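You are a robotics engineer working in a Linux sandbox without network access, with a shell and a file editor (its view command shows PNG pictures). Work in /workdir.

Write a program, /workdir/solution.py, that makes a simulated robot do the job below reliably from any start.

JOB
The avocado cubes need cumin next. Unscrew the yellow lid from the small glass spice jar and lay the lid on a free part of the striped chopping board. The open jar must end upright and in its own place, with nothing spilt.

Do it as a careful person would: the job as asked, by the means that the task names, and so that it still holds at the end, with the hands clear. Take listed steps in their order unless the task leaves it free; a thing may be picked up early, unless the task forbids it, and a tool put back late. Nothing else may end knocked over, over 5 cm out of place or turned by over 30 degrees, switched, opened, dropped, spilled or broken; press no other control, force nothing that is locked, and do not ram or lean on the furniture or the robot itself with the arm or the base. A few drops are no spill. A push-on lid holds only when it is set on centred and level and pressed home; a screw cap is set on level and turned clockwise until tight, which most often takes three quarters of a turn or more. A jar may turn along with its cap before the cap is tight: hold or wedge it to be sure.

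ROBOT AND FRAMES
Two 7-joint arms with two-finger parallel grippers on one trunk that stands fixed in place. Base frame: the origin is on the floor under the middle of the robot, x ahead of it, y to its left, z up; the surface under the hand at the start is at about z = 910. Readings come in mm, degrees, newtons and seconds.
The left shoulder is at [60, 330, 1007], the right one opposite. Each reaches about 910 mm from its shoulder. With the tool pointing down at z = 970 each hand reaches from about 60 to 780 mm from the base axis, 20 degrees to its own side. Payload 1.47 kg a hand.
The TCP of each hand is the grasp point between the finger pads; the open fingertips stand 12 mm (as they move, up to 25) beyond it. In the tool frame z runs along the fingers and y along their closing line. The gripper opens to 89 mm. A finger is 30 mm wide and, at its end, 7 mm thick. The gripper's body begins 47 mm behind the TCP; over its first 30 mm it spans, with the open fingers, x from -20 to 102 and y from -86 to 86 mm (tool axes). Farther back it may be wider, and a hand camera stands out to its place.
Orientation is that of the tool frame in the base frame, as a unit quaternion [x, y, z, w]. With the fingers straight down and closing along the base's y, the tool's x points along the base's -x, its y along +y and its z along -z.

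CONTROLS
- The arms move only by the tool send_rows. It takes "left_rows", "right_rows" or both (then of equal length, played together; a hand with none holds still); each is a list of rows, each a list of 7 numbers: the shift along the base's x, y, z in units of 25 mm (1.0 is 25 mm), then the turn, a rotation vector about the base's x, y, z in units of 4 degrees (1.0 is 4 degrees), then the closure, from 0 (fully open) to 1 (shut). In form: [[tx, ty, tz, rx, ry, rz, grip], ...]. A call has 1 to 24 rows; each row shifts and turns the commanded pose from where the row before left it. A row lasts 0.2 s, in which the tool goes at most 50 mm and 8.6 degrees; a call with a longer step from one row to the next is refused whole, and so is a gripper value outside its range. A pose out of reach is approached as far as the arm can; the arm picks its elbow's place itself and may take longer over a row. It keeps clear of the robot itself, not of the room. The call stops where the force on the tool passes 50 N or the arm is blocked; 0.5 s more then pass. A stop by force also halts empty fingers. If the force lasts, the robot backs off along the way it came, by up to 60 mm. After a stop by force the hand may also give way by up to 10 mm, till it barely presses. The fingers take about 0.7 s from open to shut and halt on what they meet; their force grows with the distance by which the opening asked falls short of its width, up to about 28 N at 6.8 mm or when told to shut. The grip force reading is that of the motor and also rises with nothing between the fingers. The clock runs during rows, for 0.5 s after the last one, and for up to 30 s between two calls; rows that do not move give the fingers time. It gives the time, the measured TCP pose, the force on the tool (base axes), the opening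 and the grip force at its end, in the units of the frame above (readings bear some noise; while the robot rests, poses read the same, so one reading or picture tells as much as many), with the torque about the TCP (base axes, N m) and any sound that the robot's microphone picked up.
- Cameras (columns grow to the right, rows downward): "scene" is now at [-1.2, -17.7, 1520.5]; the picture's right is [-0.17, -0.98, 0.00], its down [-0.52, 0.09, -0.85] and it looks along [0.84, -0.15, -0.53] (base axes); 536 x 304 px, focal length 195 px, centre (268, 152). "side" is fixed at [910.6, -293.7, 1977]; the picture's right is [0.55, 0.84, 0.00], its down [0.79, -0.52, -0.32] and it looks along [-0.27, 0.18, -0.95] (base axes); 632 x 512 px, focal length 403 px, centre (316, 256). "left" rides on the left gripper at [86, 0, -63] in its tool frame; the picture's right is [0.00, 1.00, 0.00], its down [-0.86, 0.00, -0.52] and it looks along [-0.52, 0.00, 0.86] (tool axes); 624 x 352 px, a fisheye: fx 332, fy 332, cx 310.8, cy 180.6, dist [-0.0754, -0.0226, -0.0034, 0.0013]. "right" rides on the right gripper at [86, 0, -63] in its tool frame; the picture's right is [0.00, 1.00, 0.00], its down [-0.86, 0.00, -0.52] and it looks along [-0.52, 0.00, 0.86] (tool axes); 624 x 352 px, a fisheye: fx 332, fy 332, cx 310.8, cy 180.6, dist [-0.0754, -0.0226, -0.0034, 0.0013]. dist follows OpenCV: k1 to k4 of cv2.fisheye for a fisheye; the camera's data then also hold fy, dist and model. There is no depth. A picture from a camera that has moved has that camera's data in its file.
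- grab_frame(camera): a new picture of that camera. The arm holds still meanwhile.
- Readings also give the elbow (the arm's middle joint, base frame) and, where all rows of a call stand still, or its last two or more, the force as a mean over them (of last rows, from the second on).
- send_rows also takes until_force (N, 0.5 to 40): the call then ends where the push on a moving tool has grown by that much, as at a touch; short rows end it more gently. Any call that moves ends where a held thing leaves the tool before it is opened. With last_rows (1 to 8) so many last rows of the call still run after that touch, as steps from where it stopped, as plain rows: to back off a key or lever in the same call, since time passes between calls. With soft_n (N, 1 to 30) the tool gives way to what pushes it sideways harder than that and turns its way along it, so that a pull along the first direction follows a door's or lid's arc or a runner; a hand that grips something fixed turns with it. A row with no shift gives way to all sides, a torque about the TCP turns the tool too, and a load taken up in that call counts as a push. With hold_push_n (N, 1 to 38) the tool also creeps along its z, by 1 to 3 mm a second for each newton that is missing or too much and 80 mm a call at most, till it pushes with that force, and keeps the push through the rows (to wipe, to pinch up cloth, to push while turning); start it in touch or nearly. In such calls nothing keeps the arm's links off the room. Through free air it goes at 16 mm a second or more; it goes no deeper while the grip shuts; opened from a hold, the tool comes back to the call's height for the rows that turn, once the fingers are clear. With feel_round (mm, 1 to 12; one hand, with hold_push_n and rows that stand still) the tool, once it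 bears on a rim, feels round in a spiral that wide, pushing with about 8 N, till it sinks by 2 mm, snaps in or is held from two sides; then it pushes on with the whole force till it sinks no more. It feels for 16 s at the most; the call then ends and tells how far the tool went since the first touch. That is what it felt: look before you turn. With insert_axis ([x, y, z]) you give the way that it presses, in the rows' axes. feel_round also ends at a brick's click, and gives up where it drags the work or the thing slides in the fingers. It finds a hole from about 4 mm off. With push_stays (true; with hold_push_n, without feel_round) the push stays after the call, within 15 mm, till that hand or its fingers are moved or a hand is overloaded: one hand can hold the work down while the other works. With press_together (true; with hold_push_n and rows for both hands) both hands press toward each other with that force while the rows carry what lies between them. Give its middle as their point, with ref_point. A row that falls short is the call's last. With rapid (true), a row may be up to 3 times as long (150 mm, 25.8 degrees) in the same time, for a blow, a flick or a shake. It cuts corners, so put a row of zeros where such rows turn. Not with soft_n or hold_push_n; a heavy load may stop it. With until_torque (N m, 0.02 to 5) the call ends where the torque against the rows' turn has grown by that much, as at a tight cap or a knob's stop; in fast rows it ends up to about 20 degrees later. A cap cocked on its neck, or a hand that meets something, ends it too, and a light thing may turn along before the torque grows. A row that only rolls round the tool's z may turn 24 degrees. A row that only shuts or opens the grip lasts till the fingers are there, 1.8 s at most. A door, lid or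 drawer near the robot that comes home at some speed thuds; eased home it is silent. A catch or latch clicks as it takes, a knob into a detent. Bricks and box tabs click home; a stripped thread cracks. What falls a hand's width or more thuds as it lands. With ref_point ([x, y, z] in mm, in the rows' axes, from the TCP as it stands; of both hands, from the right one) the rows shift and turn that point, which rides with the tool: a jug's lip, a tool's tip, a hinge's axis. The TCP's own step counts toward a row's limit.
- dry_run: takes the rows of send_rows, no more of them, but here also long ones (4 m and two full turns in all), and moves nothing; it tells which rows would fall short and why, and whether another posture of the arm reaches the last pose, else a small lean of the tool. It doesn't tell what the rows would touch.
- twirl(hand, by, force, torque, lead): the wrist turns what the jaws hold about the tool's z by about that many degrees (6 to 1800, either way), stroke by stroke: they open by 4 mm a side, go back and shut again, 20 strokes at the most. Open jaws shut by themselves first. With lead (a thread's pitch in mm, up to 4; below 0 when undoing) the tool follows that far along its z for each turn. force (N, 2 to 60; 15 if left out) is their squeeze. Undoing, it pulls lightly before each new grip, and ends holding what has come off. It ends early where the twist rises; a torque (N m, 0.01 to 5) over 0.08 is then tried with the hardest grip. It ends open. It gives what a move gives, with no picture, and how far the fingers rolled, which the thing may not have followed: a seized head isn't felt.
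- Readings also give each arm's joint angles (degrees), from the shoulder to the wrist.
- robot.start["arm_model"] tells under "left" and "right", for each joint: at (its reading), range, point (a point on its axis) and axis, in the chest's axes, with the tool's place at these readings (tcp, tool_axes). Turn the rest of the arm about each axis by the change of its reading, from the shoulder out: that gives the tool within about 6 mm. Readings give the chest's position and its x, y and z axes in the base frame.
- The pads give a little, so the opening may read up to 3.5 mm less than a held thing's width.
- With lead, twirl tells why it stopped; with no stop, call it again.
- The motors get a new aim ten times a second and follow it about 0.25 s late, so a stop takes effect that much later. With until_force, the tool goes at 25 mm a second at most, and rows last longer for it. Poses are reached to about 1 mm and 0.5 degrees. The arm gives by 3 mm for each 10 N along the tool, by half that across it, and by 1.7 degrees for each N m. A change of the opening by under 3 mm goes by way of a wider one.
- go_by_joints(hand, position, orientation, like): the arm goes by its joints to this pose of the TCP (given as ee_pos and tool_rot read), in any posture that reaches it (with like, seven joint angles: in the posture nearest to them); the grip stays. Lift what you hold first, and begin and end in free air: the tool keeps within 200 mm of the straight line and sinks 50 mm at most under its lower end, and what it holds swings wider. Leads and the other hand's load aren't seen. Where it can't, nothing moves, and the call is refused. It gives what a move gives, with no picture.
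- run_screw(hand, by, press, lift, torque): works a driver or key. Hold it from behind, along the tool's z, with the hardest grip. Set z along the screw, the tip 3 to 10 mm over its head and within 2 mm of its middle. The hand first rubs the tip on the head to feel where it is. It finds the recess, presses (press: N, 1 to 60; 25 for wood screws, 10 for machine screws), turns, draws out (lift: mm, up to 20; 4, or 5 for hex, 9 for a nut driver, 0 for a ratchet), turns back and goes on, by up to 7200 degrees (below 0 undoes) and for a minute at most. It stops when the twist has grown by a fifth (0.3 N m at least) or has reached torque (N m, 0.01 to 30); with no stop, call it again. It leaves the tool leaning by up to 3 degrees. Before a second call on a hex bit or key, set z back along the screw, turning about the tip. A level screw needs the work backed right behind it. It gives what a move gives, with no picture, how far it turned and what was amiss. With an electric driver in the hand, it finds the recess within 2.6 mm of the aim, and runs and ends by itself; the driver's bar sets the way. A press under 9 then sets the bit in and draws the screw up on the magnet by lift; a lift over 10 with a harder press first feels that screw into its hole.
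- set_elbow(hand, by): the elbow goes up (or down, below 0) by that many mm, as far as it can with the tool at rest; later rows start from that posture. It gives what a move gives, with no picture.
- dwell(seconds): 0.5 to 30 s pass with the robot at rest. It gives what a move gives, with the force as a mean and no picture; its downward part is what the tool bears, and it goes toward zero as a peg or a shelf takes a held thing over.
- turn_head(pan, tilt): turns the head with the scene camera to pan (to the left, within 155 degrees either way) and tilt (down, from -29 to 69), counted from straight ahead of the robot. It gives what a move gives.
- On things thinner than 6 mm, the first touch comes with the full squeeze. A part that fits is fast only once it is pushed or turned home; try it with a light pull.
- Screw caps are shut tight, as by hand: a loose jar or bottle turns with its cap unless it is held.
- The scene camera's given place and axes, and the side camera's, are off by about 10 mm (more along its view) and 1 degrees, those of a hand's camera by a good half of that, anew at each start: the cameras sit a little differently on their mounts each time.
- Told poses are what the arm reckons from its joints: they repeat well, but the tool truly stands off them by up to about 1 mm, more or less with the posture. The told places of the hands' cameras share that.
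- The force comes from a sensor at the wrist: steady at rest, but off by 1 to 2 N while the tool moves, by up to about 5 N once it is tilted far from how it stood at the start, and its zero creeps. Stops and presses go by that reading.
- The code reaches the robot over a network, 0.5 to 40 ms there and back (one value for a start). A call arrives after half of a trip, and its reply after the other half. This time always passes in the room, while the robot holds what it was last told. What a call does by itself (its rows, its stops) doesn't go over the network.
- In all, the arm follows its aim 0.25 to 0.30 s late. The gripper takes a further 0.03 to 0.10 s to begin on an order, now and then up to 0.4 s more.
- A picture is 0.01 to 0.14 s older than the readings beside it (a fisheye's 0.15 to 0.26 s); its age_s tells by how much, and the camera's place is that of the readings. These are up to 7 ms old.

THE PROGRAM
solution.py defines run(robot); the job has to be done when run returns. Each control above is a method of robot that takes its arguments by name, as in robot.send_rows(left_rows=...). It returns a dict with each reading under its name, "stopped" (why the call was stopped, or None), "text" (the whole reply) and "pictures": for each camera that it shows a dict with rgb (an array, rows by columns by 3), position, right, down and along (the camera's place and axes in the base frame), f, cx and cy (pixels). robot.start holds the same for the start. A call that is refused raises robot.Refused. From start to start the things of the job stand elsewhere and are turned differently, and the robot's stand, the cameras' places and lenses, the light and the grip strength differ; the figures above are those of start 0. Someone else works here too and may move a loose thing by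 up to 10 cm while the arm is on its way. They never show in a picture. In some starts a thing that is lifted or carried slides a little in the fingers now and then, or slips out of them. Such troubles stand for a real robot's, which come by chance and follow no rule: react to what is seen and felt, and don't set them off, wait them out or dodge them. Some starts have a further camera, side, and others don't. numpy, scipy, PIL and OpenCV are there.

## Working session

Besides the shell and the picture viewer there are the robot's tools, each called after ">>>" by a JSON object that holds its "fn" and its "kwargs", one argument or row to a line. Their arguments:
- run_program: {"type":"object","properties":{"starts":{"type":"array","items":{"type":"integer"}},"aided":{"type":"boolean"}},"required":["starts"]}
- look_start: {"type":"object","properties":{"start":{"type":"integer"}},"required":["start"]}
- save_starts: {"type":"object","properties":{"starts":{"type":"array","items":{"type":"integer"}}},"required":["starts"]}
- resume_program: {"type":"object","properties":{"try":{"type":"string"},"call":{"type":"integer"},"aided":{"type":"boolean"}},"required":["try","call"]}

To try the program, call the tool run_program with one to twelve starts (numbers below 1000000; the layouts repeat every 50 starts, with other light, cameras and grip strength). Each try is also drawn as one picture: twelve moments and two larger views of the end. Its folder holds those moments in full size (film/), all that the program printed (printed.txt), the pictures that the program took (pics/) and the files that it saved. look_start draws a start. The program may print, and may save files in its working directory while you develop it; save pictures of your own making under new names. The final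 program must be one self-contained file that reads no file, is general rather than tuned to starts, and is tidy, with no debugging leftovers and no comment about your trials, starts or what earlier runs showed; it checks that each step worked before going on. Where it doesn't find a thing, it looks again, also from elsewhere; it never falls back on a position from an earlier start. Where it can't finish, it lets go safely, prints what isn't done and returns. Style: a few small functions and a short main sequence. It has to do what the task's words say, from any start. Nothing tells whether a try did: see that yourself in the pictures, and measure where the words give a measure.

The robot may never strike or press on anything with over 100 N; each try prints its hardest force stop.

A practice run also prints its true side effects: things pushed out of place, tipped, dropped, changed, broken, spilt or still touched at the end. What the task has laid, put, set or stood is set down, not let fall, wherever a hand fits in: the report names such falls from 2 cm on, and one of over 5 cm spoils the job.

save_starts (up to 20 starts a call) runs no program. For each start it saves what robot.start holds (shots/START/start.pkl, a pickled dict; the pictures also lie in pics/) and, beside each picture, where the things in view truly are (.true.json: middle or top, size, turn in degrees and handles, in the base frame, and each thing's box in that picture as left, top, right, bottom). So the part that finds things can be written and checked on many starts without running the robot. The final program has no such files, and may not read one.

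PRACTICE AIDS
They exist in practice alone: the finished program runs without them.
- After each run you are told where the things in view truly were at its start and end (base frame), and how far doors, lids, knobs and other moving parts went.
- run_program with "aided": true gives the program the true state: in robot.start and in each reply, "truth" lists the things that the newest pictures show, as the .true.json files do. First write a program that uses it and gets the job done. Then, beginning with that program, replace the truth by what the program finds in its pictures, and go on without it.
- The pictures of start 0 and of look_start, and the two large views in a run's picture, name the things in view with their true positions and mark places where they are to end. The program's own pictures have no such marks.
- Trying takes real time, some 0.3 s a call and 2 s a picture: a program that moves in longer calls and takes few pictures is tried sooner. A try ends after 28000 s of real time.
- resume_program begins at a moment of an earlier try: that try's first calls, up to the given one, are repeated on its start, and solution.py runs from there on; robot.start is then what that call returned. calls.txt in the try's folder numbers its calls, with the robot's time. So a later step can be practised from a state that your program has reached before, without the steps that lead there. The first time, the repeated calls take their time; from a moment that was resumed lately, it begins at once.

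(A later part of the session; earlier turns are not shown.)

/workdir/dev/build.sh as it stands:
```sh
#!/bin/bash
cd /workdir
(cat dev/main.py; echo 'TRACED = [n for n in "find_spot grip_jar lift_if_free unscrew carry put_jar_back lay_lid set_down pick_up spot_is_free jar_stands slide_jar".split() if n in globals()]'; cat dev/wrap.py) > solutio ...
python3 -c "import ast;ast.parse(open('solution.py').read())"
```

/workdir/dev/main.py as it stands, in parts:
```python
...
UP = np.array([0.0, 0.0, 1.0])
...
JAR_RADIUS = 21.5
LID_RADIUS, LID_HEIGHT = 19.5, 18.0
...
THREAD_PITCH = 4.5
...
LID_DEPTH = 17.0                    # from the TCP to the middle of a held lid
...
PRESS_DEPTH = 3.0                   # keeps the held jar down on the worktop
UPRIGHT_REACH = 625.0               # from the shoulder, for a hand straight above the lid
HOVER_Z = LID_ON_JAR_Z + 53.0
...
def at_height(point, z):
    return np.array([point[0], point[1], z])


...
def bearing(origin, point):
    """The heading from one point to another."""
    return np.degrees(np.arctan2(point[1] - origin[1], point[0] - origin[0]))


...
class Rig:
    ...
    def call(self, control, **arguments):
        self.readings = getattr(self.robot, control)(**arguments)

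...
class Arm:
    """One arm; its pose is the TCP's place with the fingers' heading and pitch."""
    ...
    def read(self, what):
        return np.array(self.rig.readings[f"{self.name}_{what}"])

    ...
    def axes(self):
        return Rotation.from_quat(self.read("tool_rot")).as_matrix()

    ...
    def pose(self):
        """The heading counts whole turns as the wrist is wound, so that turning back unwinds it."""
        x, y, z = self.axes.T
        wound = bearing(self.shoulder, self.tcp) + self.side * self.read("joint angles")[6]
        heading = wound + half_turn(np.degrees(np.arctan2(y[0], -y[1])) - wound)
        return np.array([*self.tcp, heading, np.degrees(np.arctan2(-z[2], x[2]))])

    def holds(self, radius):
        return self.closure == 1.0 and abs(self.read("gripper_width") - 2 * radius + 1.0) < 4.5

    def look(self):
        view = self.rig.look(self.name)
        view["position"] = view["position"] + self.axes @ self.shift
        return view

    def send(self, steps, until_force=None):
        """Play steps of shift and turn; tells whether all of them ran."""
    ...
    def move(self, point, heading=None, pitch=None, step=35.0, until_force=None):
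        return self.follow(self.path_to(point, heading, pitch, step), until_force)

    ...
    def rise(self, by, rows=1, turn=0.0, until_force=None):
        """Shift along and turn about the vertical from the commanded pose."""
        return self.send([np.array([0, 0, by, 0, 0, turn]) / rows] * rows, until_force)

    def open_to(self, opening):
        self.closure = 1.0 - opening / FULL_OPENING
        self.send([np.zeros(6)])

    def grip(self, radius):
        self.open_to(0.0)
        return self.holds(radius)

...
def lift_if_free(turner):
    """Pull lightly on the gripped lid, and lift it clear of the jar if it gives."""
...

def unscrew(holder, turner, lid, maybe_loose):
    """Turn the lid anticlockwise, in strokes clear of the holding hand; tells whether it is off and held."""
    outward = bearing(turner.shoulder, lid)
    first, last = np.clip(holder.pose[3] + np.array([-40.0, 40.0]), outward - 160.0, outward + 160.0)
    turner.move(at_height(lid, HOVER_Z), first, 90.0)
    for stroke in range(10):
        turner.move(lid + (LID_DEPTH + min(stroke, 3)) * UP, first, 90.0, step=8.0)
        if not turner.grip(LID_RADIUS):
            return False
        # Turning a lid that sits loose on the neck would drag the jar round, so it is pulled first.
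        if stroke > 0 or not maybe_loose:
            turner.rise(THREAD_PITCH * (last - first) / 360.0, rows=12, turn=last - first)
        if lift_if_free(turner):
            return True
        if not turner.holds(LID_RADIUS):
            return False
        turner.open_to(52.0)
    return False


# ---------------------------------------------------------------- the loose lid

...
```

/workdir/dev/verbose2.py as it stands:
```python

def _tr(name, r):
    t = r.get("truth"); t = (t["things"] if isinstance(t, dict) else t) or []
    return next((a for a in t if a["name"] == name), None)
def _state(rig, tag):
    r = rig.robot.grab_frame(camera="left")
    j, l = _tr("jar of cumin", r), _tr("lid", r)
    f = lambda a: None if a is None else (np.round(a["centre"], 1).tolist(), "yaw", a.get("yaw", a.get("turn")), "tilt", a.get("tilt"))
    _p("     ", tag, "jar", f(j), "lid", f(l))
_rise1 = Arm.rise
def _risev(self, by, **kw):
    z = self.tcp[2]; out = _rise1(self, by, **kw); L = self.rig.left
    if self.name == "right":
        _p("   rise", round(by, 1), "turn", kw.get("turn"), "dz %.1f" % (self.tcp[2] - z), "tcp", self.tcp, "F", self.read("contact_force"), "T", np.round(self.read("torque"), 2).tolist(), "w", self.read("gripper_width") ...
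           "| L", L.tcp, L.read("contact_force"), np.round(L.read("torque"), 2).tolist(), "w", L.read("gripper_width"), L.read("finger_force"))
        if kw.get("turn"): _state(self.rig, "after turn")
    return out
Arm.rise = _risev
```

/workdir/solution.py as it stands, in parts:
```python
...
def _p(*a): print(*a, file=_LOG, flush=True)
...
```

```bash
cd /workdir && cut -c1-260 runs/028_start24/log.txt | head -70
```

```text
find_spot t=7 -> [ 736. -376.  935.] | right [ 640.6 -299.7 1148.7    0.4   50.1] w88.8 F[-0.2  0.8  1.2] q[ 18  -8 -14 112  -7  35   8]
  fit 3 right 440 [ 641.1   76.8 1004. ] c=0.83 err [-5.9 -6.2  0. ] tilt 0
  fit 3 left 440 [ 649.    86.1 1004. ] c=0.66 err [2.  3.1 0. ] tilt 0
  fit 3 scene 440 [ 636.1   76.7 1004. ] c=0.81 err [-10.9  -6.3   0. ] tilt 0
  joints 23.8 [583.6, 171.0, 1093.1] [  -0.   -8.   -0.  129.   93.   56. -118.] [73.8, 330.1, 1304.0]
  fit 4 left 60 [ 650.    79.8 1004. ] c=0.54 err [ 3.  -3.2  0. ] tilt 0
  fit 5 left 60 [ 648.6   80.  1004. ] c=0.72 err [ 1.6 -3.   0. ] tilt 0
  fit 6 left 60 [ 646.7   82.8 1004. ] c=0.56 err [-0.3 -0.2  0. ] tilt 0
grip_jar t=30 -> [ 646.7   82.8 1004. ] | left [641.7  91.5 953.1 -58.7  15. ] w42.8 F[ 1.4  0.3 -0.8] q[   6   18    5  119  111   50 -140]
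slide_jar t=34 -> [ 570.1   29.7 1004. ] | left [565.1  38.4 953.  -58.5  15. ] w42.8 F[ 1.1  0.8 -1. ] q[  11    8    9  131  123   46 -147]
  fit 7 right 24 [ 573.3   31.1 1004. ] c=0.88 err [ 2.3  2.1 -1. ] tilt 0
   rise 1.0 turn 80.0 dz 1.1 tcp [ 571.1   31.2 1022.6] F [-4.6 -1.3  1.4] T [-0.2, 0.07, -0.04] w 38.9 27.8 | L [568.1  39.4 953. ] [ 4.5 -0.1  3.4] [0.0, 0.25, -0.11] w 42.8 28.2
      after turn jar ([573.0, 30.0, 960.0], 'yaw', -152.0, 'tilt', 0) lid ([573.0, 30.0, 1005.0], 'yaw', -72.0, 'tilt', 0)
   rise 4.0 turn None dz 0.1 tcp [ 571.4   31.2 1022.7] F [-4.  -1.6 -3. ] T [-0.03, -0.03, -0.03] w 38.9 27.3 | L [568.3  39.5 953. ] [5.  0.7 2.6] [-0.16, 0.21, -0.1] w 42.8 27.7
   rise -4.0 turn None dz -0.1 tcp [ 571.3   31.1 1022.6] F [-4.6  0.2  1.5] T [-0.16, 0.02, -0.03] w 38.9 27.4 | L [568.3  39.5 953. ] [4.2 0.1 4. ] [0.03, 0.17, -0.12] w 42.8 27.5
lift_if_free t=49 -> False | right [ 571.3   31.1 1022.6  -18.3   90. ] w38.9 F[-4.6  0.2  1.5] q[ 21  34  23  63 -13  86  60]
   rise 1.0 turn 80.0 dz 0.7 tcp [ 572.    30.6 1023.5] F [-4.4 -0.5 -0.1] T [-0.09, -0.03, -0.04] w 38.4 27.8 | L [567.8  39.2 952.9] [4.1 0.6 3. ] [-0.11, 0.23, -0.13] w 42.8 27.8
      after turn jar ([572.0, 30.0, 960.0], 'yaw', -152.0, 'tilt', 0) lid ([573.0, 30.0, 1006.0], 'yaw', 7.0, 'tilt', 0)
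   rise 4.0 turn None dz 0.0 tcp [ 571.9   30.3 1023.5] F [-2.8  0.  -6. ] T [-0.02, -0.16, -0.05] w 38.4 28.0 | L [567.7  39.  953. ] [3.5 0.3 3. ] [-0.11, 0.26, -0.07] w 42.8 27.9
   rise -4.0 turn None dz 0.0 tcp [ 571.9   30.4 1023.5] F [-4.1 -1.1 -0.6] T [-0.05, 0.01, -0.02] w 38.4 28.2 | L [567.8  39.  952.9] [4.2 0.5 3. ] [-0.11, 0.16, -0.12] w 42.8 28.2
lift_if_free t=59 -> False | right [ 571.9   30.4 1023.5  -18.8   90.3] w38.4 F[-4.1 -1.1 -0.6] q[ 21  35  23  62 -13  86  60]
   rise 1.0 turn 80.0 dz 0.5 tcp [ 570.9   31.  1024.6] F [-5.7 -1.3  1.5] T [-0.06, 0.19, -0.04] w 38.9 27.6 | L [567.8  39.1 952.9] [4.6 0.3 2.4] [-0.16, 0.13, -0.1] w 42.8 28.6
      after turn jar ([572.0, 30.0, 960.0], 'yaw', -152.0, 'tilt', 0) lid ([572.0, 30.0, 1007.0], 'yaw', 87.0, 'tilt', 0)
   rise 4.0 turn None dz 0.1 tcp [ 571.1   31.1 1024.7] F [-4.7 -0.6 -2.5] T [0.04, 0.08, -0.01] w 38.9 27.4 | L [567.9  39.1 952.9] [4.2 0.3 2.9] [-0.14, 0.15, -0.08] w 42.8 27.9
   rise -4.0 turn None dz 0.0 tcp [ 571.1   31.1 1024.7] F [-5.6 -1.2  1.1] T [-0.04, 0.14, -0.03] w 38.9 27.6 | L [567.8  39.2 953.1] [4.5 0.4 2.7] [-0.15, 0.12, -0.09] w 42.8 27.9
lift_if_free t=69 -> False | right [ 571.1   31.1 1024.7  -18.3   90. ] w38.9 F[-5.6 -1.2  1.1] q[ 21  35  24  62 -13  86  60]
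   rise 1.0 turn 80.0 dz 0.2 tcp [ 572.3   31.6 1025.2] F [-7.  -2.1  2.3] T [-0.03, 0.14, -0.01] w 38.9 27.6 | L [568.7  39.6 953. ] [6.  0.7 2.8] [-0.24, 0.25, -0.12] w 42.8 27.9
      after turn jar ([573.0, 31.0, 960.0], 'yaw', -152.0, 'tilt', 0) lid ([574.0, 31.0, 1008.0], 'yaw', 165.0, 'tilt', 0)
   rise 4.0 turn None dz 1.5 tcp [ 572.3   31.8 1026.7] F [-6.3 -1.5 -1.1] T [0.01, 0.1, -0.01] w 38.9 27.4 | L [568.9  39.7 953. ] [6.4 0.7 2.7] [-0.2, 0.25, -0.12] w 42.8 27.7
   rise -4.0 turn None dz -1.4 tcp [ 572.4   32.  1025.3] F [-6.6 -1.7  1.7] T [-0.01, 0.12, -0.01] w 38.9 27.9 | L [568.9  39.8 953. ] [6.2 0.4 2.5] [-0.2, 0.2, -0.07] w 42.8 27.8
lift_if_free t=80 -> False | right [ 572.4   32.  1025.3  -18.6   90. ] w38.9 F[-6.6 -1.7  1.7] q[ 22  34  21  62 -12  86  60]
   rise 1.0 turn 80.0 dz -0.2 tcp [ 572.7   31.8 1024.9] F [-8.7 -1.6  2.1] T [0.04, 0.14, -0.01] w 38.9 27.4 | L [569.3  39.6 953.1] [7.6 0.2 2.3] [-0.21, 0.34, -0.1] w 42.8 28.4
      after turn jar ([574.0, 31.0, 960.0], 'yaw', -152.0, 'tilt', 0) lid ([575.0, 31.0, 1008.0], 'yaw', -122.0, 'tilt', 0)
   rise 4.0 turn None dz 1.2 tcp [ 573.1   31.9 1026.1] F [-8.7 -0.8 -1.1] T [0.02, 0.16, -0.01] w 38.9 27.8 | L [569.7  39.7 953.1] [8.1 0.1 2.3] [-0.2, 0.35, -0.08] w 42.8 27.8
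   rise -4.0 turn None dz -1.2 tcp [ 572.6   31.8 1024.9] F [-7.8 -1.1  1.8] T [0.03, 0.21, -0.01] w 38.9 27.7 | L [569.6  39.7 953. ] [7.8 0.1 2. ] [-0.18, 0.25, -0.06] w 42.8 28.3
lift_if_free t=91 -> False | right [ 572.6   31.8 1024.9  -17.8   90. ] w38.9 F[-7.8 -1.1  1.8] q[ 24  34  19  62 -10  85  58]
   rise 1.0 turn 80.0 dz 0.0 tcp [ 574.3   30.6 1024.4] F [-7.2  1.1  0.6] T [0.07, 0.12, 0.01] w 38.9 27.1 | L [569.1  39.6 953.1] [6.8 0.3 2.7] [-0.02, 0.26, -0.08] w 42.8 27.8
      after turn jar ([574.0, 31.0, 960.0], 'yaw', -152.0, 'tilt', 0) lid ([574.0, 30.0, 1008.0], 'yaw', -53.0, 'tilt', 1)
   rise 4.0 turn None dz 1.6 tcp [ 574.5   30.9 1026. ] F [-7.2  0.1 -1.2] T [0.02, 0.22, 0.0] w 38.9 28.0 | L [569.3  39.6 953.1] [7.1 0.4 2.4] [-0.14, 0.31, -0.07] w 42.8 27.7
   rise -4.0 turn None dz -1.6 tcp [ 574.2   30.6 1024.4] F [-7.8  0.9  1.1] T [0.04, 0.14, -0.01] w 38.9 27.0 | L [569.2  39.5 953.1] [7.3 0.1 2.5] [-0.05, 0.27, -0.08] w 42.8 27.8
lift_if_free t=102 -> False | right [ 574.2   30.6 1024.4  -18.5   90.2] w38.9 F[-7.8  0.9  1.1] q[25 34 17 62 -9 85 58]
   rise 1.0 turn 80.0 dz 0.0 tcp [ 573.8   31.  1026.1] F [-9.5  0.2  2.6] T [-0.01, 0.13, 0.0] w 39.1 27.6 | L [569.3  39.4 953.1] [ 7.3 -0.2  2.9] [-0.1, 0.41, -0.07] w 42.8 27.9
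      after turn jar ([574.0, 30.0, 960.0], 'yaw', -152.0, 'tilt', 1) lid ([575.0, 30.0, 1008.0], 'yaw', 20.0, 'tilt', 1)
   rise 4.0 turn None dz 0.4 tcp [ 574.    31.  1026.5] F [-8.6 -0.1 -1.3] T [0.01, 0.15, 0.0] w 39.1 27.8 | L [569.6  39.6 953.3] [ 7.7 -0.1  2.5] [-0.13, 0.37, -0.07] w 42.8 27.8
   rise -4.0 turn None dz -0.5 tcp [ 573.5   30.8 1026. ] F [-7.6  0.5  1.1] T [0.06, 0.12, 0.01] w 39.1 27.9 | L [569.5  39.5 953.2] [ 7.8 -0.4  2.3] [-0.08, 0.24, -0.08] w 42.8 28.1
lift_if_free t=113 -> False | right [ 573.5   30.8 1026.   -18.4   90. ] w39.1 F[-7.6  0.5  1.1] q[26 34 15 62 -8 85 57]
   rise 1.0 turn 80.0 dz 0.2 tcp [ 573.3   31.1 1025.1] F [-9.4  0.   2.3] T [0.01, 0.18, -0.01] w 38.9 28.1 | L [569.3  39.3 953.3] [ 8.  -0.6  2.1] [-0.16, 0.35, -0.07] w 42.8 27.7
      after turn jar ([574.0, 30.0, 960.0], 'yaw', -152.0, 'tilt', 1) lid ([575.0, 30.0, 1008.0], 'yaw', 90.0, 'tilt', 0)
   rise 4.0 turn None dz 0.6 tcp [ 573.6   30.9 1025.7] F [-8.6  0.6 -1.3] T [0.05, 0.14, -0.01] w 38.9 27.8 | L [569.4  39.3 953.3] [ 7.8 -0.6  2.4] [-0.1, 0.38, -0.07] w 42.8 28.4
   rise -4.0 turn None dz -0.9 tcp [ 573.5   30.9 1024.8] F [-9.4  0.2  2.6] T [-0.01, 0.18, -0.01] w 38.9 28.1 | L [569.5  39.3 953.3] [ 7.9 -0.5  2.5] [-0.13, 0.38, -0.09] w 42.8 27.9
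lift_if_free t=124 -> False | right [ 573.5   30.9 1024.8  -18.2   89.9] w38.9 F[-9.4  0.2  2.6] q[27 34 13 61 -8 86 57]
   rise 1.0 turn 80.0 dz 0.0 tcp [ 579.5   25.4 1024.8] F [-5.2 -5.5  2.2] T [-0.1, 0.05, -0.56] w 39.1 28.3 | L [569.6  43.8 951.7] [5.7 4.  0.9] [-0.47, 0.21, 0.48] w 42.8 27.8
      after turn jar ([581.0, 25.0, 960.0], 'yaw', -91.0, 'tilt', 1) lid ([582.0, 24.0, 1008.0], 'yaw', 122.0, 'tilt', 1)
   rise 4.0 turn None dz 1.1 tcp [ 578.6   25.9 1025.9] F [-5.1 -5.  -1.7] T [-0.05, 0.03, 0.01] w 39.1 28.1 | L [569.1  43.5 951.6] [5.3 4.7 1. ] [-0.37, 0.18, -0.02] w 42.8 28.0
   rise -4.0 turn None dz -0.8 tcp [ 578.6   26.3 1025.1] F [-5.3 -4.9  2.3] T [-0.13, 0.02, -0.02] w 39.1 28.2 | L [569.3  43.6 951.5] [5.  5.  1.8] [-0.27, 0.19, 0.01] w 42.8 27.8
lift_if_free t=135 -> False | right [ 578.6   26.3 1025.1  -19.    89.4] w39.1 F[-5.3 -4.9  2.3] q[28 34 12 62 -7 85 57]
   rise 1.0 turn 80.0 dz 0.7 tcp [ 570.6   32.7 1024.6] F [-11.3  -6.2   4.2] T [-0.26, 0.17, -0.14] w 38.9 27.9 | L [571.8  45.8 951.2] [11.1  5.4  1.4] [-0.35, 0.4, 0.16] w 42.8 27.9
      after turn jar ([583.0, 27.0, 960.0], 'yaw', -91.0, 'tilt', 1) lid ([584.0, 28.0, 1008.0], 'yaw', 178.0, 'tilt', 1)
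   rise 4.0 turn None dz 0.1 tcp [ 570.7   32.9 1024.7] F [-10.4  -7.   -0.4] T [-0.15, 0.18, -0.13] w 38.9 27.6 | L [571.8  46.  951.2] [10.7  6.1  1.4] [-0.47, 0.43, 0.13] w 42.8 28.1
   rise -4.0 turn None dz -0.1 tcp [ 570.7   32.9 1024.6] F [-11.4  -7.8   4.2] T [-0.21, 0.13, -0.15] w 38.9 27.9 | L [571.8  46.  951.2] [11.1  6.1  1.3] [-0.45, 0.44, 0.13] w 42.8 28.1
lift_if_free t=146 -> False | right [ 570.7   32.9 1024.6  -17.9   90.3] w38.9 F[-11.4  -7.8   4.2] q[28 33 11 62 -6 85 56]
unscrew t=148 -> False | left [565.9  38.9 950.9 -58.4  14.9] w42.8 F[1.5 1.1 1.8] q[  10    9    9  131  124   46 -148]
  fit 8 right 24 [ 578.    22.8 1004. ] c=0.90 err [ 1.   3.8 -3. ] tilt 0
   rise 4.0 turn None dz 2.0 tcp [ 574.4   29.5 1025.1] F [ 3.5 -1.  -0.7] T [0.09, -0.11, 0.05] w 38.9 27.5 | L [564.7  38.6 950.9] [-2.   1.6  2.9] [-0.17, -0.27, -0.19] w 42.8 27.4
   rise -4.0 turn None dz -2.2 tcp [ 574.6   29.2 1022.9] F [ 2.5 -1.6  2. ] T [-0.02, -0.13, 0.02] w 38.9 27.6 | L [564.6  38.5 950.8] [-1.9  1.7  3. ] [-0.25, -0.08, -0.19] w 42.8 28.1
lift_if_free t=164 -> False | right [ 574.6   29.2 1022.9  -98.5   90. ] w38.9 F[ 2.5 -1.6  2. ] q[ 27  33  12  62  -7  85 137]
   rise 1.0 turn 80.0 dz 0.0 tcp [ 570.6   29.9 1022.8] F [-9.3 -7.   2.3] T [-0.18, 0.1, -0.13] w 38.9 28.2 | L [570.2  44.2 950.5] [8.6 4.7 1.3] [-0.44, 0.4, 0.04] w 42.8 28.0
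      after turn jar ([581.0, 25.0, 960.0], 'yaw', -92.0, 'tilt', 1) lid ([582.0, 26.0, 1008.0], 'yaw', -95.0, 'tilt', 1)
   rise 4.0 turn None dz 1.1 tcp [ 570.4   29.9 1023.9] F [-7.7 -5.2 -1.6] T [-0.04, 0.11, -0.09] w 38.9 28.3 | L [570.2  44.2 950.5] [8.3 4.4 1.2] [-0.37, 0.34, 0.07] w 42.8 27.7
   rise -4.0 turn None dz -0.8 tcp [ 570.3   30.1 1023.1] F [-8.3 -6.2  1.8] T [-0.09, 0.12, -0.1] w 38.9 27.8 | L [570.2  44.4 950.5] [8.4 4.7 1.8] [-0.39, 0.35, 0.04] w 42.8 27.8
```

```bash
cd /workdir && cut -c1-260 runs/028_start25/log.txt | head -42; echo; cut -c1-260 runs/028_start23/log.txt | sed -n 10,34p
```

```text
find_spot t=8 -> [ 784. -382.  935.] | right [ 641.3 -301.1 1149.6    0.1   49.9] w88.9 F[-0.6  0.9  1. ] q[ 16  -8 -12 112  -6  35   7]
  fit 3 right 440 [ 710.5  215.8 1004. ] c=0.45 err [-0.5 -2.2  0. ] tilt 0
  fit 3 left 440 [ 764.9 -178.  1004. ] c=0.45 err [  53.9 -396.     0. ] tilt 0
  fit 3 scene 440 [ 727.9  222.1 1004. ] c=0.82 err [16.9  4.1  0. ] tilt 0
  joints 25.0 [649.4, 299.1, 1093.0] [  -4.    0.   -8.  121.   94.   54. -118.] [112.0, 340.9, 1300.1]
  fit 4 left 60 [ 712.2  216.8 1004. ] c=0.58 err [ 1.2 -1.2  0. ] tilt 0
  fit 5 left 60 [ 710.7  217.3 1004. ] c=1.06 err [-0.3 -0.7  0. ] tilt 0
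  fit 6 left 60 [ 711.9  216.8 1004. ] c=0.96 err [ 0.9 -1.2  0. ] tilt 0
grip_jar t=31 -> [ 711.9  216.8 1004. ] | left [704.3 223.8 952.9 -43.7  15.3] w42.7 F[-4.9  4.4  3.9] q[  -2   21    1  115  114   48 -139]
slide_jar t=41 -> [ 536.6   70.1 1004. ] | left [529.   77.1 953.1 -43.7  15. ] w42.7 F[-4.   4.3  4. ] q[  11   -3   12  144  147   40 -158]
  fit 7 right 24 [ 538.    72.7 1004. ] c=0.94 err [ 2.   1.7 -1. ] tilt 0
   rise 1.0 turn 80.0 dz 1.1 tcp [ 536.7   72.  1022. ] F [-3.4 -2.1  1.3] T [-0.12, 0.32, -0.03] w 38.8 28.1 | L [531.9  77.9 952.8] [-2.6  5.7  7.3] [0.12, 0.26, 0.13] w 42.7 27.7
      after turn jar ([538.0, 72.0, 960.0], 'yaw', -107.0, 'tilt', 0) lid ([538.0, 72.0, 1005.0], 'yaw', -27.0, 'tilt', 0)
   rise 4.0 turn None dz 0.0 tcp [ 536.9   71.9 1022. ] F [-2.8 -0.8 -4.2] T [-0.03, 0.1, -0.02] w 38.8 27.4 | L [532.1  77.8 952.8] [-2.8  5.2  7.8] [0.08, 0.26, 0.13] w 42.7 27.8
   rise -4.0 turn None dz 0.0 tcp [ 537.    71.9 1022. ] F [-4.1 -2.3  1.4] T [-0.15, 0.17, 0.01] w 38.8 27.8 | L [532.2  77.8 952.8] [-1.6  5.3  7.2] [0.08, 0.34, 0.09] w 42.7 28.0
lift_if_free t=55 -> False | right [ 537.    71.9 1022.    -3.7   90.3] w38.8 F[-4.1 -2.3  1.4] q[ 24  35  26  63 -15  86  51]
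   rise 1.0 turn 80.0 dz 1.1 tcp [ 537.    72.4 1022.8] F [-4.5 -2.7  1.1] T [-0.29, 0.25, -0.04] w 38.8 28.1 | L [532.7  78.3 953. ] [-1.2  6.   7.3] [0.22, 0.29, 0.14] w 42.7 27.7
      after turn jar ([539.0, 72.0, 960.0], 'yaw', -106.0, 'tilt', 0) lid ([540.0, 72.0, 1006.0], 'yaw', 53.0, 'tilt', 0)
   rise 4.0 turn None dz 0.1 tcp [ 537.1   72.4 1022.9] F [-4.  -1.7 -3.7] T [-0.16, 0.1, -0.01] w 38.8 27.8 | L [532.8  78.4 953. ] [-0.9  6.   7. ] [0.13, 0.34, 0.11] w 42.7 27.5
   rise -4.0 turn None dz -0.1 tcp [ 537.    72.4 1022.8] F [-4.5 -2.5  1.4] T [-0.15, 0.14, -0.02] w 38.8 28.8 | L [532.8  78.4 953. ] [-0.9  5.9  6.9] [0.14, 0.37, 0.07] w 42.7 27.5
lift_if_free t=66 -> False | right [ 537.    72.4 1022.8   -3.8   90. ] w38.8 F[-4.5 -2.5  1.4] q[ 25  34  24  64 -13  85  51]
   rise 1.0 turn 80.0 dz 0.8 tcp [ 538.    72.8 1024.1] F [-6.5 -3.7  2.1] T [-0.26, 0.16, -0.05] w 38.8 27.6 | L [533.1  78.5 953. ] [0.2 6.5 7.4] [0.16, 0.46, 0.1] w 42.7 28.2
      after turn jar ([540.0, 72.0, 960.0], 'yaw', -106.0, 'tilt', 0) lid ([540.0, 73.0, 1007.0], 'yaw', 132.0, 'tilt', 0)
   rise 4.0 turn None dz 0.1 tcp [ 538.2   72.9 1024.2] F [-5.9 -2.8 -1.4] T [-0.23, 0.12, -0.02] w 38.8 27.3 | L [533.2  78.6 953. ] [0.2 6.5 7.2] [0.11, 0.47, 0.1] w 42.7 27.7
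   rise -4.0 turn None dz -0.1 tcp [ 538.2   73.  1024.1] F [-6.9 -4.3  2.8] T [-0.24, 0.22, -0.01] w 38.8 27.4 | L [533.3  78.7 953. ] [1.1 6.4 6.8] [0.02, 0.52, 0.08] w 42.7 28.0
lift_if_free t=76 -> False | right [ 538.2   73.  1024.1   -3.3   90.1] w38.8 F[-6.9 -4.3  2.8] q[ 27  34  22  63 -12  85  49]
   rise 1.0 turn 80.0 dz 0.2 tcp [ 538.2   73.8 1025.4] F [-7.7 -4.1  2.8] T [-0.13, 0.17, -0.01] w 38.8 27.5 | L [533.7  78.9 953. ] [2.  6.8 6.9] [0.05, 0.52, 0.09] w 42.7 27.8
      after turn jar ([540.0, 73.0, 960.0], 'yaw', -106.0, 'tilt', 1) lid ([541.0, 73.0, 1008.0], 'yaw', -150.0, 'tilt', 0)
   rise 4.0 turn None dz 0.9 tcp [ 538.6   73.8 1026.3] F [-6.6 -3.  -1.2] T [-0.12, 0.2, 0.0] w 38.8 27.3 | L [533.8  78.9 953. ] [1.6 6.7 7.2] [0.05, 0.51, 0.11] w 42.7 28.2
   rise -4.0 turn None dz -0.7 tcp [ 538.3   73.7 1025.6] F [-6.9 -3.3  1.7] T [-0.11, 0.17, 0.0] w 38.8 27.4 | L [533.7  78.9 953. ] [1.5 6.6 7. ] [0.08, 0.45, 0.14] w 42.7 27.7
lift_if_free t=88 -> False | right [ 538.3   73.7 1025.6   -3.4   90.1] w38.8 F[-6.9 -3.3  1.7] q[ 28  34  20  62 -11  86  49]
   rise 1.0 turn 80.0 dz 0.2 tcp [ 538.    73.4 1024.7] F [-8.2 -3.8  1.6] T [-0.19, 0.19, -0.01] w 38.8 27.8 | L [533.9  78.6 953. ] [1.8 6.6 7.6] [0.03, 0.57, 0.12] w 42.7 28.0
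      after turn jar ([541.0, 73.0, 960.0], 'yaw', -106.0, 'tilt', 1) lid ([542.0, 73.0, 1008.0], 'yaw', -72.0, 'tilt', 1)
   rise 4.0 turn None dz 1.9 tcp [ 538.8   73.6 1026.6] F [-6.7 -2.6 -1.2] T [-0.13, 0.14, -0.02] w 38.8 27.9 | L [533.9  78.6 953. ] [1.7 6.5 7.3] [0.07, 0.52, 0.11] w 42.7 27.3
   rise -4.0 turn None dz -2.1 tcp [ 538.2   73.7 1024.5] F [-7.9 -3.6  2. ] T [-0.12, 0.17, 0.0] w 38.8 28.2 | L [534.  79. 953.] [1.9 6.6 7.6] [0.06, 0.5, 0.14] w 42.7 27.8
lift_if_free t=99 -> False | right [ 538.2   73.7 1024.5   -3.8   90.1] w38.8 F[-7.9 -3.6  2. ] q[ 29  34  18  62 -10  85  49]
   rise 1.0 turn 80.0 dz 0.3 tcp [ 539.1   73.7 1026.7] F [-10.8  -4.3   3.5] T [-0.23, 0.25, -0.03] w 38.8 27.9 | L [534.5  79.2 953.2] [3.6 6.7 7.5] [-0.06, 0.67, 0.13] w 42.7 27.3
      after turn jar ([542.0, 73.0, 960.0], 'yaw', -106.0, 'tilt', 1) lid ([543.0, 74.0, 1008.0], 'yaw', -4.0, 'tilt', 1)
   rise 4.0 turn None dz 0.5 tcp [ 539.4   73.7 1027.2] F [-9.9 -3.5 -1.5] T [-0.12, 0.22, -0.02] w 38.8 27.8 | L [534.7  79.3 953.2] [4.  6.8 7.6] [0.0, 0.7, 0.12] w 42.7 27.8
   rise -4.0 turn None dz -0.6 tcp [ 539.4   73.9 1026.6] F [-11.   -4.1   2.5] T [-0.14, 0.2, -0.02] w 38.8 28.0 | L [534.7  79.4 953.2] [4.3 6.9 7.2] [-0.03, 0.68, 0.11] w 42.7 27.8
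lift_if_free t=110 -> False | right [ 539.4   73.9 1026.6   -3.6   90. ] w38.8 F[-11.   -4.1   2.5] q[30 34 16 62 -9 85 48]
   rise 1.0 turn 80.0 dz 0.5 tcp [ 540.8   74.1 1026.4] F [-11.7  -5.4   4.6] T [-0.15, 0.3, -0.02] w 38.5 28.3 | L [534.6  79.2 953. ] [4.3 7.5 7.6] [-0.11, 0.7, 0.12] w 42.7 28.0

slide_jar t=35 -> [ 426.1  176.1 1004. ] | left [418.8 183.2 953.7 -45.1  14.9] w42.6 F[-1.1  0.7 -0.2] q[  -3  -33   10  172  124   50 -142]
  fit 7 right 24 [ 427.2  177.8 1004. ] c=0.89 err [2.2 0.8 0. ] tilt 0
   rise 1.0 turn 80.0 dz 0.7 tcp [ 426.7  177.4 1022.1] F [-3.5 -0.1  0.5] T [-0.17, 0.01, -0.05] w 39.1 27.5 | L [420.7 182.9 953.9] [1.2 0.7 4.6] [0.09, 0.13, 0.09] w 42.6 27.4
      after turn jar ([426.0, 177.0, 960.0], 'yaw', -172.0, 'tilt', 0) lid ([427.0, 177.0, 1005.0], 'yaw', -92.0, 'tilt', 0)
   rise 4.0 turn None dz 0.0 tcp [ 427.1  177.1 1022.1] F [-2.2  1.3 -4.6] T [0.0, 0.06, -0.01] w 39.1 27.8 | L [421.2 182.7 953.6] [ 1.4 -0.5  4.4] [0.05, 0.03, 0.09] w 42.6 27.6
   rise -4.0 turn None dz -0.1 tcp [ 426.8  177.1 1022. ] F [-3.3  0.8 -0.7] T [-0.2, -0.08, -0.03] w 39.1 27.9 | L [421.1 182.7 953.5] [1.8 0.1 4.6] [0.15, 0.17, 0.07] w 42.6 27.5
lift_if_free t=50 -> False | right [ 426.8  177.1 1022.    -4.9   90.3] w39.1 F[-3.3  0.8 -0.7] q[ 26  40  49  62 -29  89  73]
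   rise 1.0 turn 80.0 dz 0.9 tcp [ 425.6  178.1 1022.5] F [-4.9 -2.8 -0.3] T [-0.25, 0.19, -0.04] w 38.8 27.9 | L [421.4 183.4 953.5] [3.  1.8 3.7] [0.0, 0.08, 0.11] w 42.6 27.7
      after turn jar ([427.0, 178.0, 960.0], 'yaw', -172.0, 'tilt', 0) lid ([427.0, 178.0, 1006.0], 'yaw', -12.0, 'tilt', 0)
   rise 4.0 turn None dz 0.0 tcp [ 425.8  178.3 1022.5] F [-4.1 -1.6 -4.4] T [-0.13, 0.14, -0.03] w 38.8 28.0 | L [421.6 183.6 953.6] [2.8 1.4 4.3] [-0.02, 0.07, 0.12] w 42.6 27.9
   rise -4.0 turn None dz 0.0 tcp [ 425.6  178.1 1022.5] F [-2.6 -0.4 -0.5] T [-0.12, 0.15, -0.03] w 38.8 27.9 | L [421.5 183.5 953.5] [2.5 1.1 4.2] [0.09, -0.02, 0.13] w 42.6 27.8
lift_if_free t=59 -> False | right [ 425.6  178.1 1022.5   -4.8   89.9] w38.8 F[-2.6 -0.4 -0.5] q[ 27  40  48  62 -29  89  73]
   rise 1.0 turn 80.0 dz 1.1 tcp [ 425.9  178.4 1024.3] F [-4.6 -2.6  1.1] T [-0.19, 0.05, -0.05] w 38.8 28.1 | L [421.2 183.4 953.6] [1.6 1.5 5.1] [-0.06, 0.18, 0.12] w 42.6 28.1
      after turn jar ([427.0, 178.0, 960.0], 'yaw', -172.0, 'tilt', 0) lid ([427.0, 178.0, 1007.0], 'yaw', 68.0, 'tilt', 0)
   rise 4.0 turn None dz 0.0 tcp [ 425.8  178.4 1024.3] F [-2.7 -1.2 -4.4] T [-0.05, 0.02, -0.03] w 38.8 27.6 | L [421.2 183.5 953.6] [1.2 1.6 4.6] [-0.09, 0.08, 0.13] w 42.6 27.6
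   rise -4.0 turn None dz 0.0 tcp [ 425.7  178.2 1024.3] F [-3.3 -1.4 -0.2] T [-0.11, 0.07, -0.04] w 38.8 28.1 | L [421.1 183.4 953.5] [1.3 0.9 4.4] [-0.01, 0.05, 0.19] w 42.6 27.6
lift_if_free t=70 -> False | right [ 425.7  178.2 1024.3   -4.9   90.3] w38.8 F[-3.3 -1.4 -0.2] q[ 27  41  49  61 -30  90  73]
   rise 1.0 turn 80.0 dz 0.5 tcp [ 426.5  178.4 1025.4] F [-3.1 -1.3  0. ] T [-0.06, 0.06, 0.0] w 38.4 27.8 | L [421.  183.4 953.5] [1.3 1.  4.6] [-0.05, 0.05, 0.08] w 42.6 27.7
      after turn jar ([426.0, 178.0, 960.0], 'yaw', -172.0, 'tilt', 0) lid ([427.0, 178.0, 1008.0], 'yaw', 148.0, 'tilt', 0)
   rise 4.0 turn None dz 3.3 tcp [ 426.7  178.3 1028.7] F [-2.8 -0.2 -1.3] T [-0.05, -0.01, -0.02] w 38.4 27.7 | L [421.  183.3 953.5] [0.9 0.9 4.8] [0.02, 0.04, 0.15] w 42.6 27.6
   rise 23.0 turn None dz 23.7 tcp [ 427.4  178.1 1052.4] F [ 0.   0.3 -0.5] T [-0.04, 0.0, -0.01] w 38.4 27.5 | L [420.8 183.2 953.5] [0.5 1.1 4.6] [0.05, -0.05, 0.07] w 42.6 27.2
lift_if_free t=82 -> True | right [ 427.4  178.1 1052.4   -5.    90. ] w38.4 F[ 0.   0.3 -0.5] q[ 30  41  47  54 -29  95  72]
unscrew t=82 -> True | left [420.8 183.2 953.5 -44.9  14.6] w42.6 F[0.5 1.1 4.6] q[  -3  -33   10  171  125   51 -143]
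carry t=89 -> True | right [ 688.1 -366.4  981.5   -3.3   86.1] w38.8 F[ 0.   0.4 -0.3] q[-33  35  43  76 -25  74  14]
spot_is_free t=89 -> True
```

```bash
cd /workdir && cut -c1-230 runs/028_start24/log.txt | tail -n +71 | head -24; echo ......; cut -c1-230 runs/028_start25/log.txt | tail -n 26
```

```text
lift_if_free t=171 -> False | right [ 570.3   30.1 1023.1  -18.1   90.4] w38.9 F[-8.3 -6.2  1.8] q[ 21  35  24  62 -13  87  60]
  ! 180.5 ['right_rows'] ['stopped in row 12 (left hand): the held thing left the tool; the commanded pose is now the meas']
   rise 1.0 turn 80.0 dz -0.3 tcp [ 579.7   27.7 1022.7] F [ 0.7 -0.2 -0.2] T [0.14, -0.03, 0.01] w 38.4 28.2 | L [562.2  40.2 946.3] [ 0.7  0.  -1.4] [-0.11, -0.02, -0.22] w 0.0 21.8
      after turn jar ([600.0, 18.0, 962.0], 'yaw', 78.0, 'tilt', 9) lid ([593.0, 21.0, 1008.0], 'yaw', -52.0, 'tilt', 9)
   rise 4.0 turn None dz 3.4 tcp [ 579.8   27.7 1026.1] F [-0.1 -0.3 -2.3] T [0.05, -0.01, 0.0] w 38.4 28.3 | L [562.6  40.3 947.8] [ 1.   0.4 -1. ] [-0.12, -0.04, -0.16] w 0.0 22.6
   rise 23.0 turn None dz 24.1 tcp [ 579.6   28.  1050.2] F [ 0.  -0.4 -2.1] T [0.07, 0.03, 0.0] w 38.4 28.2 | L [562.5  40.1 947.7] [ 1.   0.3 -1. ] [-0.12, -0.04, -0.14] w 0.0 22.7
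lift_if_free t=184 -> True | right [ 579.6   28.  1050.2  -23.2   88.9] w38.4 F[ 0.  -0.4 -2.1] q[ 24  36  19  55 -12  90  63]
unscrew t=184 -> True | left [562.5  40.1 947.7 -58.3  14.9] w0.0 F[ 1.   0.3 -1. ] q[  11    8    9  132  124   46 -148]
  ! 186.5 ['right_rows'] ['stopped in row 11 (right hand): the held thing left the tool; the commanded pose is now the mea']
carry t=186 -> False | right [ 632.  -146.7  997.2  -15.    86.1] w0.0 F[ 2.2 -1.8 -2.4] q[ 4 22 17 85 -7 69 37]
lay_lid t=186 -> False | right [ 632.  -146.7  997.2  -15.    86.1] w0.0 F[ 2.2 -1.8 -2.4] q[ 4 22 17 85 -7 69 37]
slide_jar t=195 -> [ 570.1   29.7 1004. ] | left [562.4  40.  951.  -58.3  14.9] w0.0 F[ 1.   0.3 -1.2] q[  11    8    9  132  124   46 -148]
jar_stands t=199 -> False
put_jar_back t=203 -> False | left [ 480.2  300.1 1148.9    0.1   49.9] w76.0 F[-1.   0.5 -0.8] q[-33 -46  28 137  32  47 -20]
......
      after turn jar ([556.0, 69.0, 961.0], 'yaw', -44.0, 'tilt', 7) lid ([559.0, 74.0, 1010.0], 'yaw', 133.0, 'tilt', 1)
   rise 4.0 turn None dz 0.0 tcp [ 536.1   75.7 1029.2] F [-10.1 -11.8   4.4] T [-0.43, 0.17, -0.3] w 34.6 27.9 | L [535.8  86.9 950. ] [ 5.4 15.6  4.7] [-0.35, 0.72, 0.42] w 42.0 26.1
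   rise -4.0 turn None dz -0.1 tcp [ 536.1   75.8 1029.1] F [-11.2 -12.5   9.3] T [-0.55, 0.18, -0.32] w 34.6 27.3 | L [535.9  87.  949.9] [ 5.9 15.6  4.7] [-0.35, 0.76, 0.43] w 42.0 26.0
lift_if_free t=156 -> False | right [ 536.1   75.8 1029.1   -3.6   89.5] w34.6 F[-11.2 -12.5   9.3] q[33 33 12 63 -7 85 47]
unscrew t=158 -> False | left [529.6  77.4 949.6 -43.7  15.1] w42.0 F[-3.6  6.6  4.1] q[  10   -2   12  144  146   40 -159]
  fit 8 right 24 [ 547.8   68.2 1004. ] c=0.92 err [-1.2  3.2 -5. ] tilt 8
   rise 4.0 turn None dz 0.0 tcp [ 543.7   71.8 1039.4] F [ 6.9  0.3 14.8] T [-0.19, -0.59, 0.11] w 38.5 27.9 | L [527.3  75.5 949. ] [-10.    3.7   4.1] [0.27, 0.21, -0.07] w 41.3 24.0
   rise -4.0 turn None dz 0.0 tcp [ 543.6   71.6 1039.4] F [ 6.1  0.9 19. ] T [-0.21, -0.63, 0.1] w 38.5 28.3 | L [527.2  75.5 949. ] [-9.4  3.6  4. ] [0.29, 0.24, -0.09] w 41.3 24.1
lift_if_free t=174 -> False | right [ 543.6   71.6 1039.4  -84.2   90.4] w38.5 F[ 6.1  0.9 19. ] q[ 32  31  13  63  -8  84 128]
   rise 1.0 turn 80.0 dz 0.8 tcp [ 533.7   67.7 1013.4] F [-2.4 -9.4 14.2] T [-0.78, 0.07, -0.53] w 38.8 27.8 | L [529.7  83.  948.5] [-7.3 12.2  4.2] [0.21, 0.25, 0.54] w 39.5 25.6
      after turn jar ([553.0, 62.0, 962.0], 'yaw', -33.0, 'tilt', 11) lid ([545.0, 67.0, 1010.0], 'yaw', -104.0, 'tilt', 9)
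   rise 4.0 turn None dz 0.0 tcp [ 533.9   67.5 1013.4] F [-1.6 -8.2  9.4] T [-0.76, 0.07, -0.43] w 38.5 27.8 | L [530.1  83.1 948.5] [-6.8 12.3  4.2] [0.28, 0.25, 0.47] w 39.5 25.4
   rise -4.0 turn None dz -0.1 tcp [ 534.    67.7 1013.3] F [-1.8 -8.6 14.3] T [-0.78, -0.03, -0.46] w 38.8 27.6 | L [530.3  83.  948.5] [-6.4 12.5  4. ] [0.23, 0.19, 0.48] w 39.5 25.0
lift_if_free t=183 -> False | right [ 534.    67.7 1013.3   -5.4   89.4] w38.8 F[-1.8 -8.6 14.3] q[ 25  32  24  68 -14  83  52]
  ! 192.5 ['right_rows'] ['stopped in row 9 (left hand): the held thing left the tool; the commanded pose is now the measu']
   rise 1.0 turn 80.0 dz 1.2 tcp [ 535.8   78.4 1016.9] F [-0.3  0.4  0. ] T [-0.04, -0.05, 0.01] w 32.5 26.9 | L [530.9  78.5 950.9] [-4.8  4.3  4.1] [0.23, 0.24, 0.03] w 0.0 20.7
      after turn jar ([568.0, 44.0, 962.0], 'yaw', -13.0, 'tilt', 24) lid ([558.0, 62.0, 1012.0], 'yaw', -59.0, 'tilt', 23)
   rise 4.0 turn None dz 4.1 tcp [ 535.7   78.2 1021. ] F [-0.6  0.5  0. ] T [-0.07, -0.08, 0.01] w 32.5 27.0 | L [530.5  78.8 949.6] [-4.6  3.8  4.2] [0.26, 0.27, 0.07] w 0.0 21.1
  ! 195.9 ['right_rows'] ['stopped in row 8 (right hand): the held thing left the tool; the commanded pose is now the meas']
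   rise 23.0 turn None dz 20.5 tcp [ 536.1   78.4 1041.5] F [-0.3  0.1  0.1] T [-0.02, -0.03, 0.0] w 0.0 22.0 | L [530.5  78.8 949.7] [-4.8  4.1  4.2] [0.27, 0.29, 0.05] w 0.0 20.6
   rise -4.0 turn None dz -3.0 tcp [ 535.9   78.  1038.5] F [-0.1  0.5  0.3] T [-0.08, -0.01, 0.01] w 0.0 22.2 | L [530.5  78.8 949.7] [-4.7  4.2  4. ] [0.24, 0.25, 0.04] w 0.0 20.4
lift_if_free t=197 -> False | right [ 535.9   78.  1038.5  -37.9   89.8] w0.0 F[-0.1  0.5  0.3] q[30 32 17 63 -9 85 83]
unscrew t=197 -> False | left [530.5  78.8 949.7 -43.8  15.1] w0.0 F[-4.7  4.2  4. ] q[  10   -2   12  144  146   40 -158]
slide_jar t=206 -> [ 536.6   70.1 1004. ] | left [530.6  79.  952.8 -43.7  15.2] w0.0 F[-4.7  4.5  4. ] q[  10   -3   12  143  146   40 -158]
jar_stands t=209 -> False
put_jar_back t=212 -> False | left [ 479.6  299.6 1150.2   -0.1   49.9] w75.9 F[-2.9  3.1  1.4] q[-30 -45  26 137  30  46 -18]
```

```bash
cd /workdir && python3 - <<'E'
p='/workdir/dev/main.py'
s=open(p).read()
old=s[s.index("def unscrew(holder"):s.index("# ---------------------------------------------------------------- the loose lid")]
new='''def centre_on_lid(turner, lid, unloaded):
    """Give way till the hands no longer strain sideways; returns the lid's place as the fingers feel it."""
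    for _ in range(5):
        strain = turner.axes @ ((turner.felt_force() - unloaded) * [1.0, 1.0, 0.0])
        if np.linalg.norm(strain) < 1.2:
            break
        turner.send([[*(GIVE * strain), 0.0, 0.0, 0.0]])
    closing = turner.axes[:, 1]
    return at_height(lid + closing * (closing @ (turner.tcp - lid)), lid[2])


def unscrew(holder, turner, lid, maybe_loose):
    """Turn the lid anticlockwise, in strokes clear of the holding hand; tells whether it is off and held."""
    outward = bearing(turner.shoulder, lid)
    first, last = np.clip(holder.pose[3] + np.array([-40.0, 40.0]), outward - 160.0, outward + 160.0)
    turner.move(at_height(lid, HOVER_Z), first, 90.0)
    unloaded = turner.felt_force()
    for stroke in range(8):
        turner.move(lid + (LID_DEPTH + min(stroke, 3)) * UP, first, 90.0, step=8.0)
        if not turner.grip(LID_RADIUS):
            return False
        lid = centre_on_lid(turner, lid, unloaded)
        # Turning a lid that sits loose on the neck would drag the jar round, so it is pulled first.
        if stroke > 0 or not maybe_loose:
            turner.rise(THREAD_PITCH * (last - first) / 360.0, rows=12, turn=last - first)
            lid = centre_on_lid(turner, lid, unloaded)
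        if not (holder.holds(JAR_RADIUS) and turner.holds(LID_RADIUS)):
            return False
        if lift_if_free(turner):
            return True
        turner.open_to(52.0)
    return False


'''
s=s.replace(old,new)
s=s.replace('''    def look(self):
        view = self.rig.look(self.name)
''','''    def felt_force(self):
        """The mean force on the tool at rest, in its own axes."""
        self.rig.call("dwell", seconds=0.5)
        return self.axes.T @ self.read("contact_force")

    def look(self):
        view = self.rig.look(self.name)
''')
s=s.replace('''UPRIGHT_REACH = 625.0''','''GIVE = 0.45                         # mm by which the two arms yield sideways to a newton between them
UPRIGHT_REACH = 625.0''')
open(p,'w').write(s)
E
cat >> dev/verbose2.py <<'E'
_ff = Arm.felt_force
_seen = []
def _ffv(self):
    out = _ff(self)
    if not _seen: _seen.append(1); _p(self.rig.readings["text"]); _p(list(self.rig.readings))
    _p("      felt", out, "tcp", self.tcp, "L", self.rig.left.tcp)
    return out
Arm.felt_force = _ffv
E
bash dev/build.sh && cat dev/verbose2.py >> solution.py
```

```text
(no output)
```

>>> {"fn": "run_program", "kwargs": {
  "starts": [24,25],
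  "aided": true
}}

```text
start 24: the program ran to its end; ended at 131 s after 93 calls; force stops 0; side effects: none; picture: runs/029_start24/film.png
truly, at the start (base frame, mm): jar of cumin middle [647.0, 83.0, 960.0], turned -152.0 degrees; chopping board top [847.0, -235.0, 935.0], turned -90.0 degrees; lid middle [647.0, 83.0, 1004.0], turned -152.0 degrees; black phone middle [628.0, -254.0, 914.0], turned -85.0 degrees; scored avocado cube middle [742.0, -59.0, 953.0], turned 103.0 degrees; scored avocado cube middle [747.0, -80.0, 956.0], turned 103.0 degrees; scored avocado cube middle [744.0, -36.0, 951.0], turned 103.0 degrees; scored avocado cube middle [761.0, -98.0, 960.0], turned 103.0 degrees
truly, at the end (base frame, mm): jar of cumin middle [647.0, 81.0, 960.0], turned -153.0 degrees; chopping board top [847.0, -235.0, 935.0], turned -90.0 degrees; black phone middle [628.0, -254.0, 914.0], turned -85.0 degrees; lid middle [738.0, -373.0, 944.0], turned -177.0 degrees; potato masher middle [510.0, 570.0, 940.0], turned -90.0 degrees; fork middle [590.0, 570.0, 921.0], turned -90.0 degrees; scored avocado cube middle [781.0, -312.0, 952.0], turned -177.0 degrees; scored avocado cube middle [780.0, -291.0, 948.0], turned -177.0 degrees; scored avocado cube middle [803.0, -313.0, 952.0], turned -177.0 degrees; small avocado half middle [800.0, -300.0, 950.0], turned -177.0 degrees; scored avocado cube middle [802.0, -290.0, 947.0], turned -177.0 degrees; steel measuring spoon middle [645.0, 570.0, 919.0], turned -90.0 degrees; scored avocado cube middle [788.0, -174.0, 956.0], turned 97.0 degrees; scored avocado cube middle [801.0, -191.0, 959.0], turned 97.0 degrees; scored avocado cube middle [822.0, -309.0, 953.0], turned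 -177.0 degrees; scored avocado cube middle [822.0, -289.0, 950.0], turned -177.0 degrees
truly, parts that move: fourth worktop cupboard drawer slides from 0 (shut) to 340 (open) mm: 0 at the start, 0 to 0 on the way, 0 at the end; third worktop cupboard drawer slides from 0 (shut) to 340 (open) mm: 0 at the start, 0 to 0 on the way, 0 at the end
Done: the jar stands open and its lid lies on the board.

start 25: the program ran to its end; ended at 137 s after 91 calls; force stops 0; side effects: none; picture: runs/029_start25/film.png
truly, at the start (base frame, mm): jar of cumin middle [711.0, 218.0, 960.0], turned -107.0 degrees; chopping board top [897.0, -235.0, 935.0], turned -90.0 degrees; lid middle [711.0, 218.0, 1004.0], turned -107.0 degrees
truly, at the end (base frame, mm): jar of cumin middle [713.0, 219.0, 960.0], turned -106.0 degrees; chopping board top [897.0, -235.0, 935.0], turned -90.0 degrees; black phone middle [678.0, -254.0, 914.0], turned -85.0 degrees; potato masher middle [560.0, 570.0, 940.0], turned -90.0 degrees; lid middle [786.0, -377.0, 944.0], turned -156.0 degrees; fork middle [640.0, 570.0, 921.0], turned -90.0 degrees; fourth worktop cupboard drawer middle [485.0, -370.0, 761.0], slid to 0.0 (shut 0.0, open 340.0); scored avocado cube middle [831.0, -313.0, 952.0], turned -177.0 degrees; steel measuring spoon middle [695.0, 570.0, 919.0], turned -90.0 degrees; scored avocado cube middle [830.0, -291.0, 948.0], turned -177.0 degrees; scored avocado cube middle [853.0, -313.0, 952.0], turned -177.0 degrees; small avocado half middle [850.0, -300.0, 950.0], turned -177.0 degrees; scored avocado cube middle [852.0, -290.0, 947.0], turned -177.0 degrees; scored avocado cube middle [838.0, -174.0, 956.0], turned 97.0 degrees; scored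 avocado cube middle [850.0, -191.0, 959.0], turned 97.0 degrees; scored avocado cube middle [797.0, -80.0, 956.0], turned 103.0 degrees
truly, parts that move: fourth worktop cupboard drawer slides from 0 (shut) to 340 (open) mm: 0 at the start, 0 to 0 on the way, 0 at the end; third worktop cupboard drawer slides from 0 (shut) to 340 (open) mm: 0 at the start, 0 to 0 on the way, 0 at the end; second worktop cupboard drawer slides from 0 (shut) to 340 (open) mm: 0 at the start, 0 to 0 on the way, 0 at the end
Done: the jar stands open and its lid lies on the board.
```

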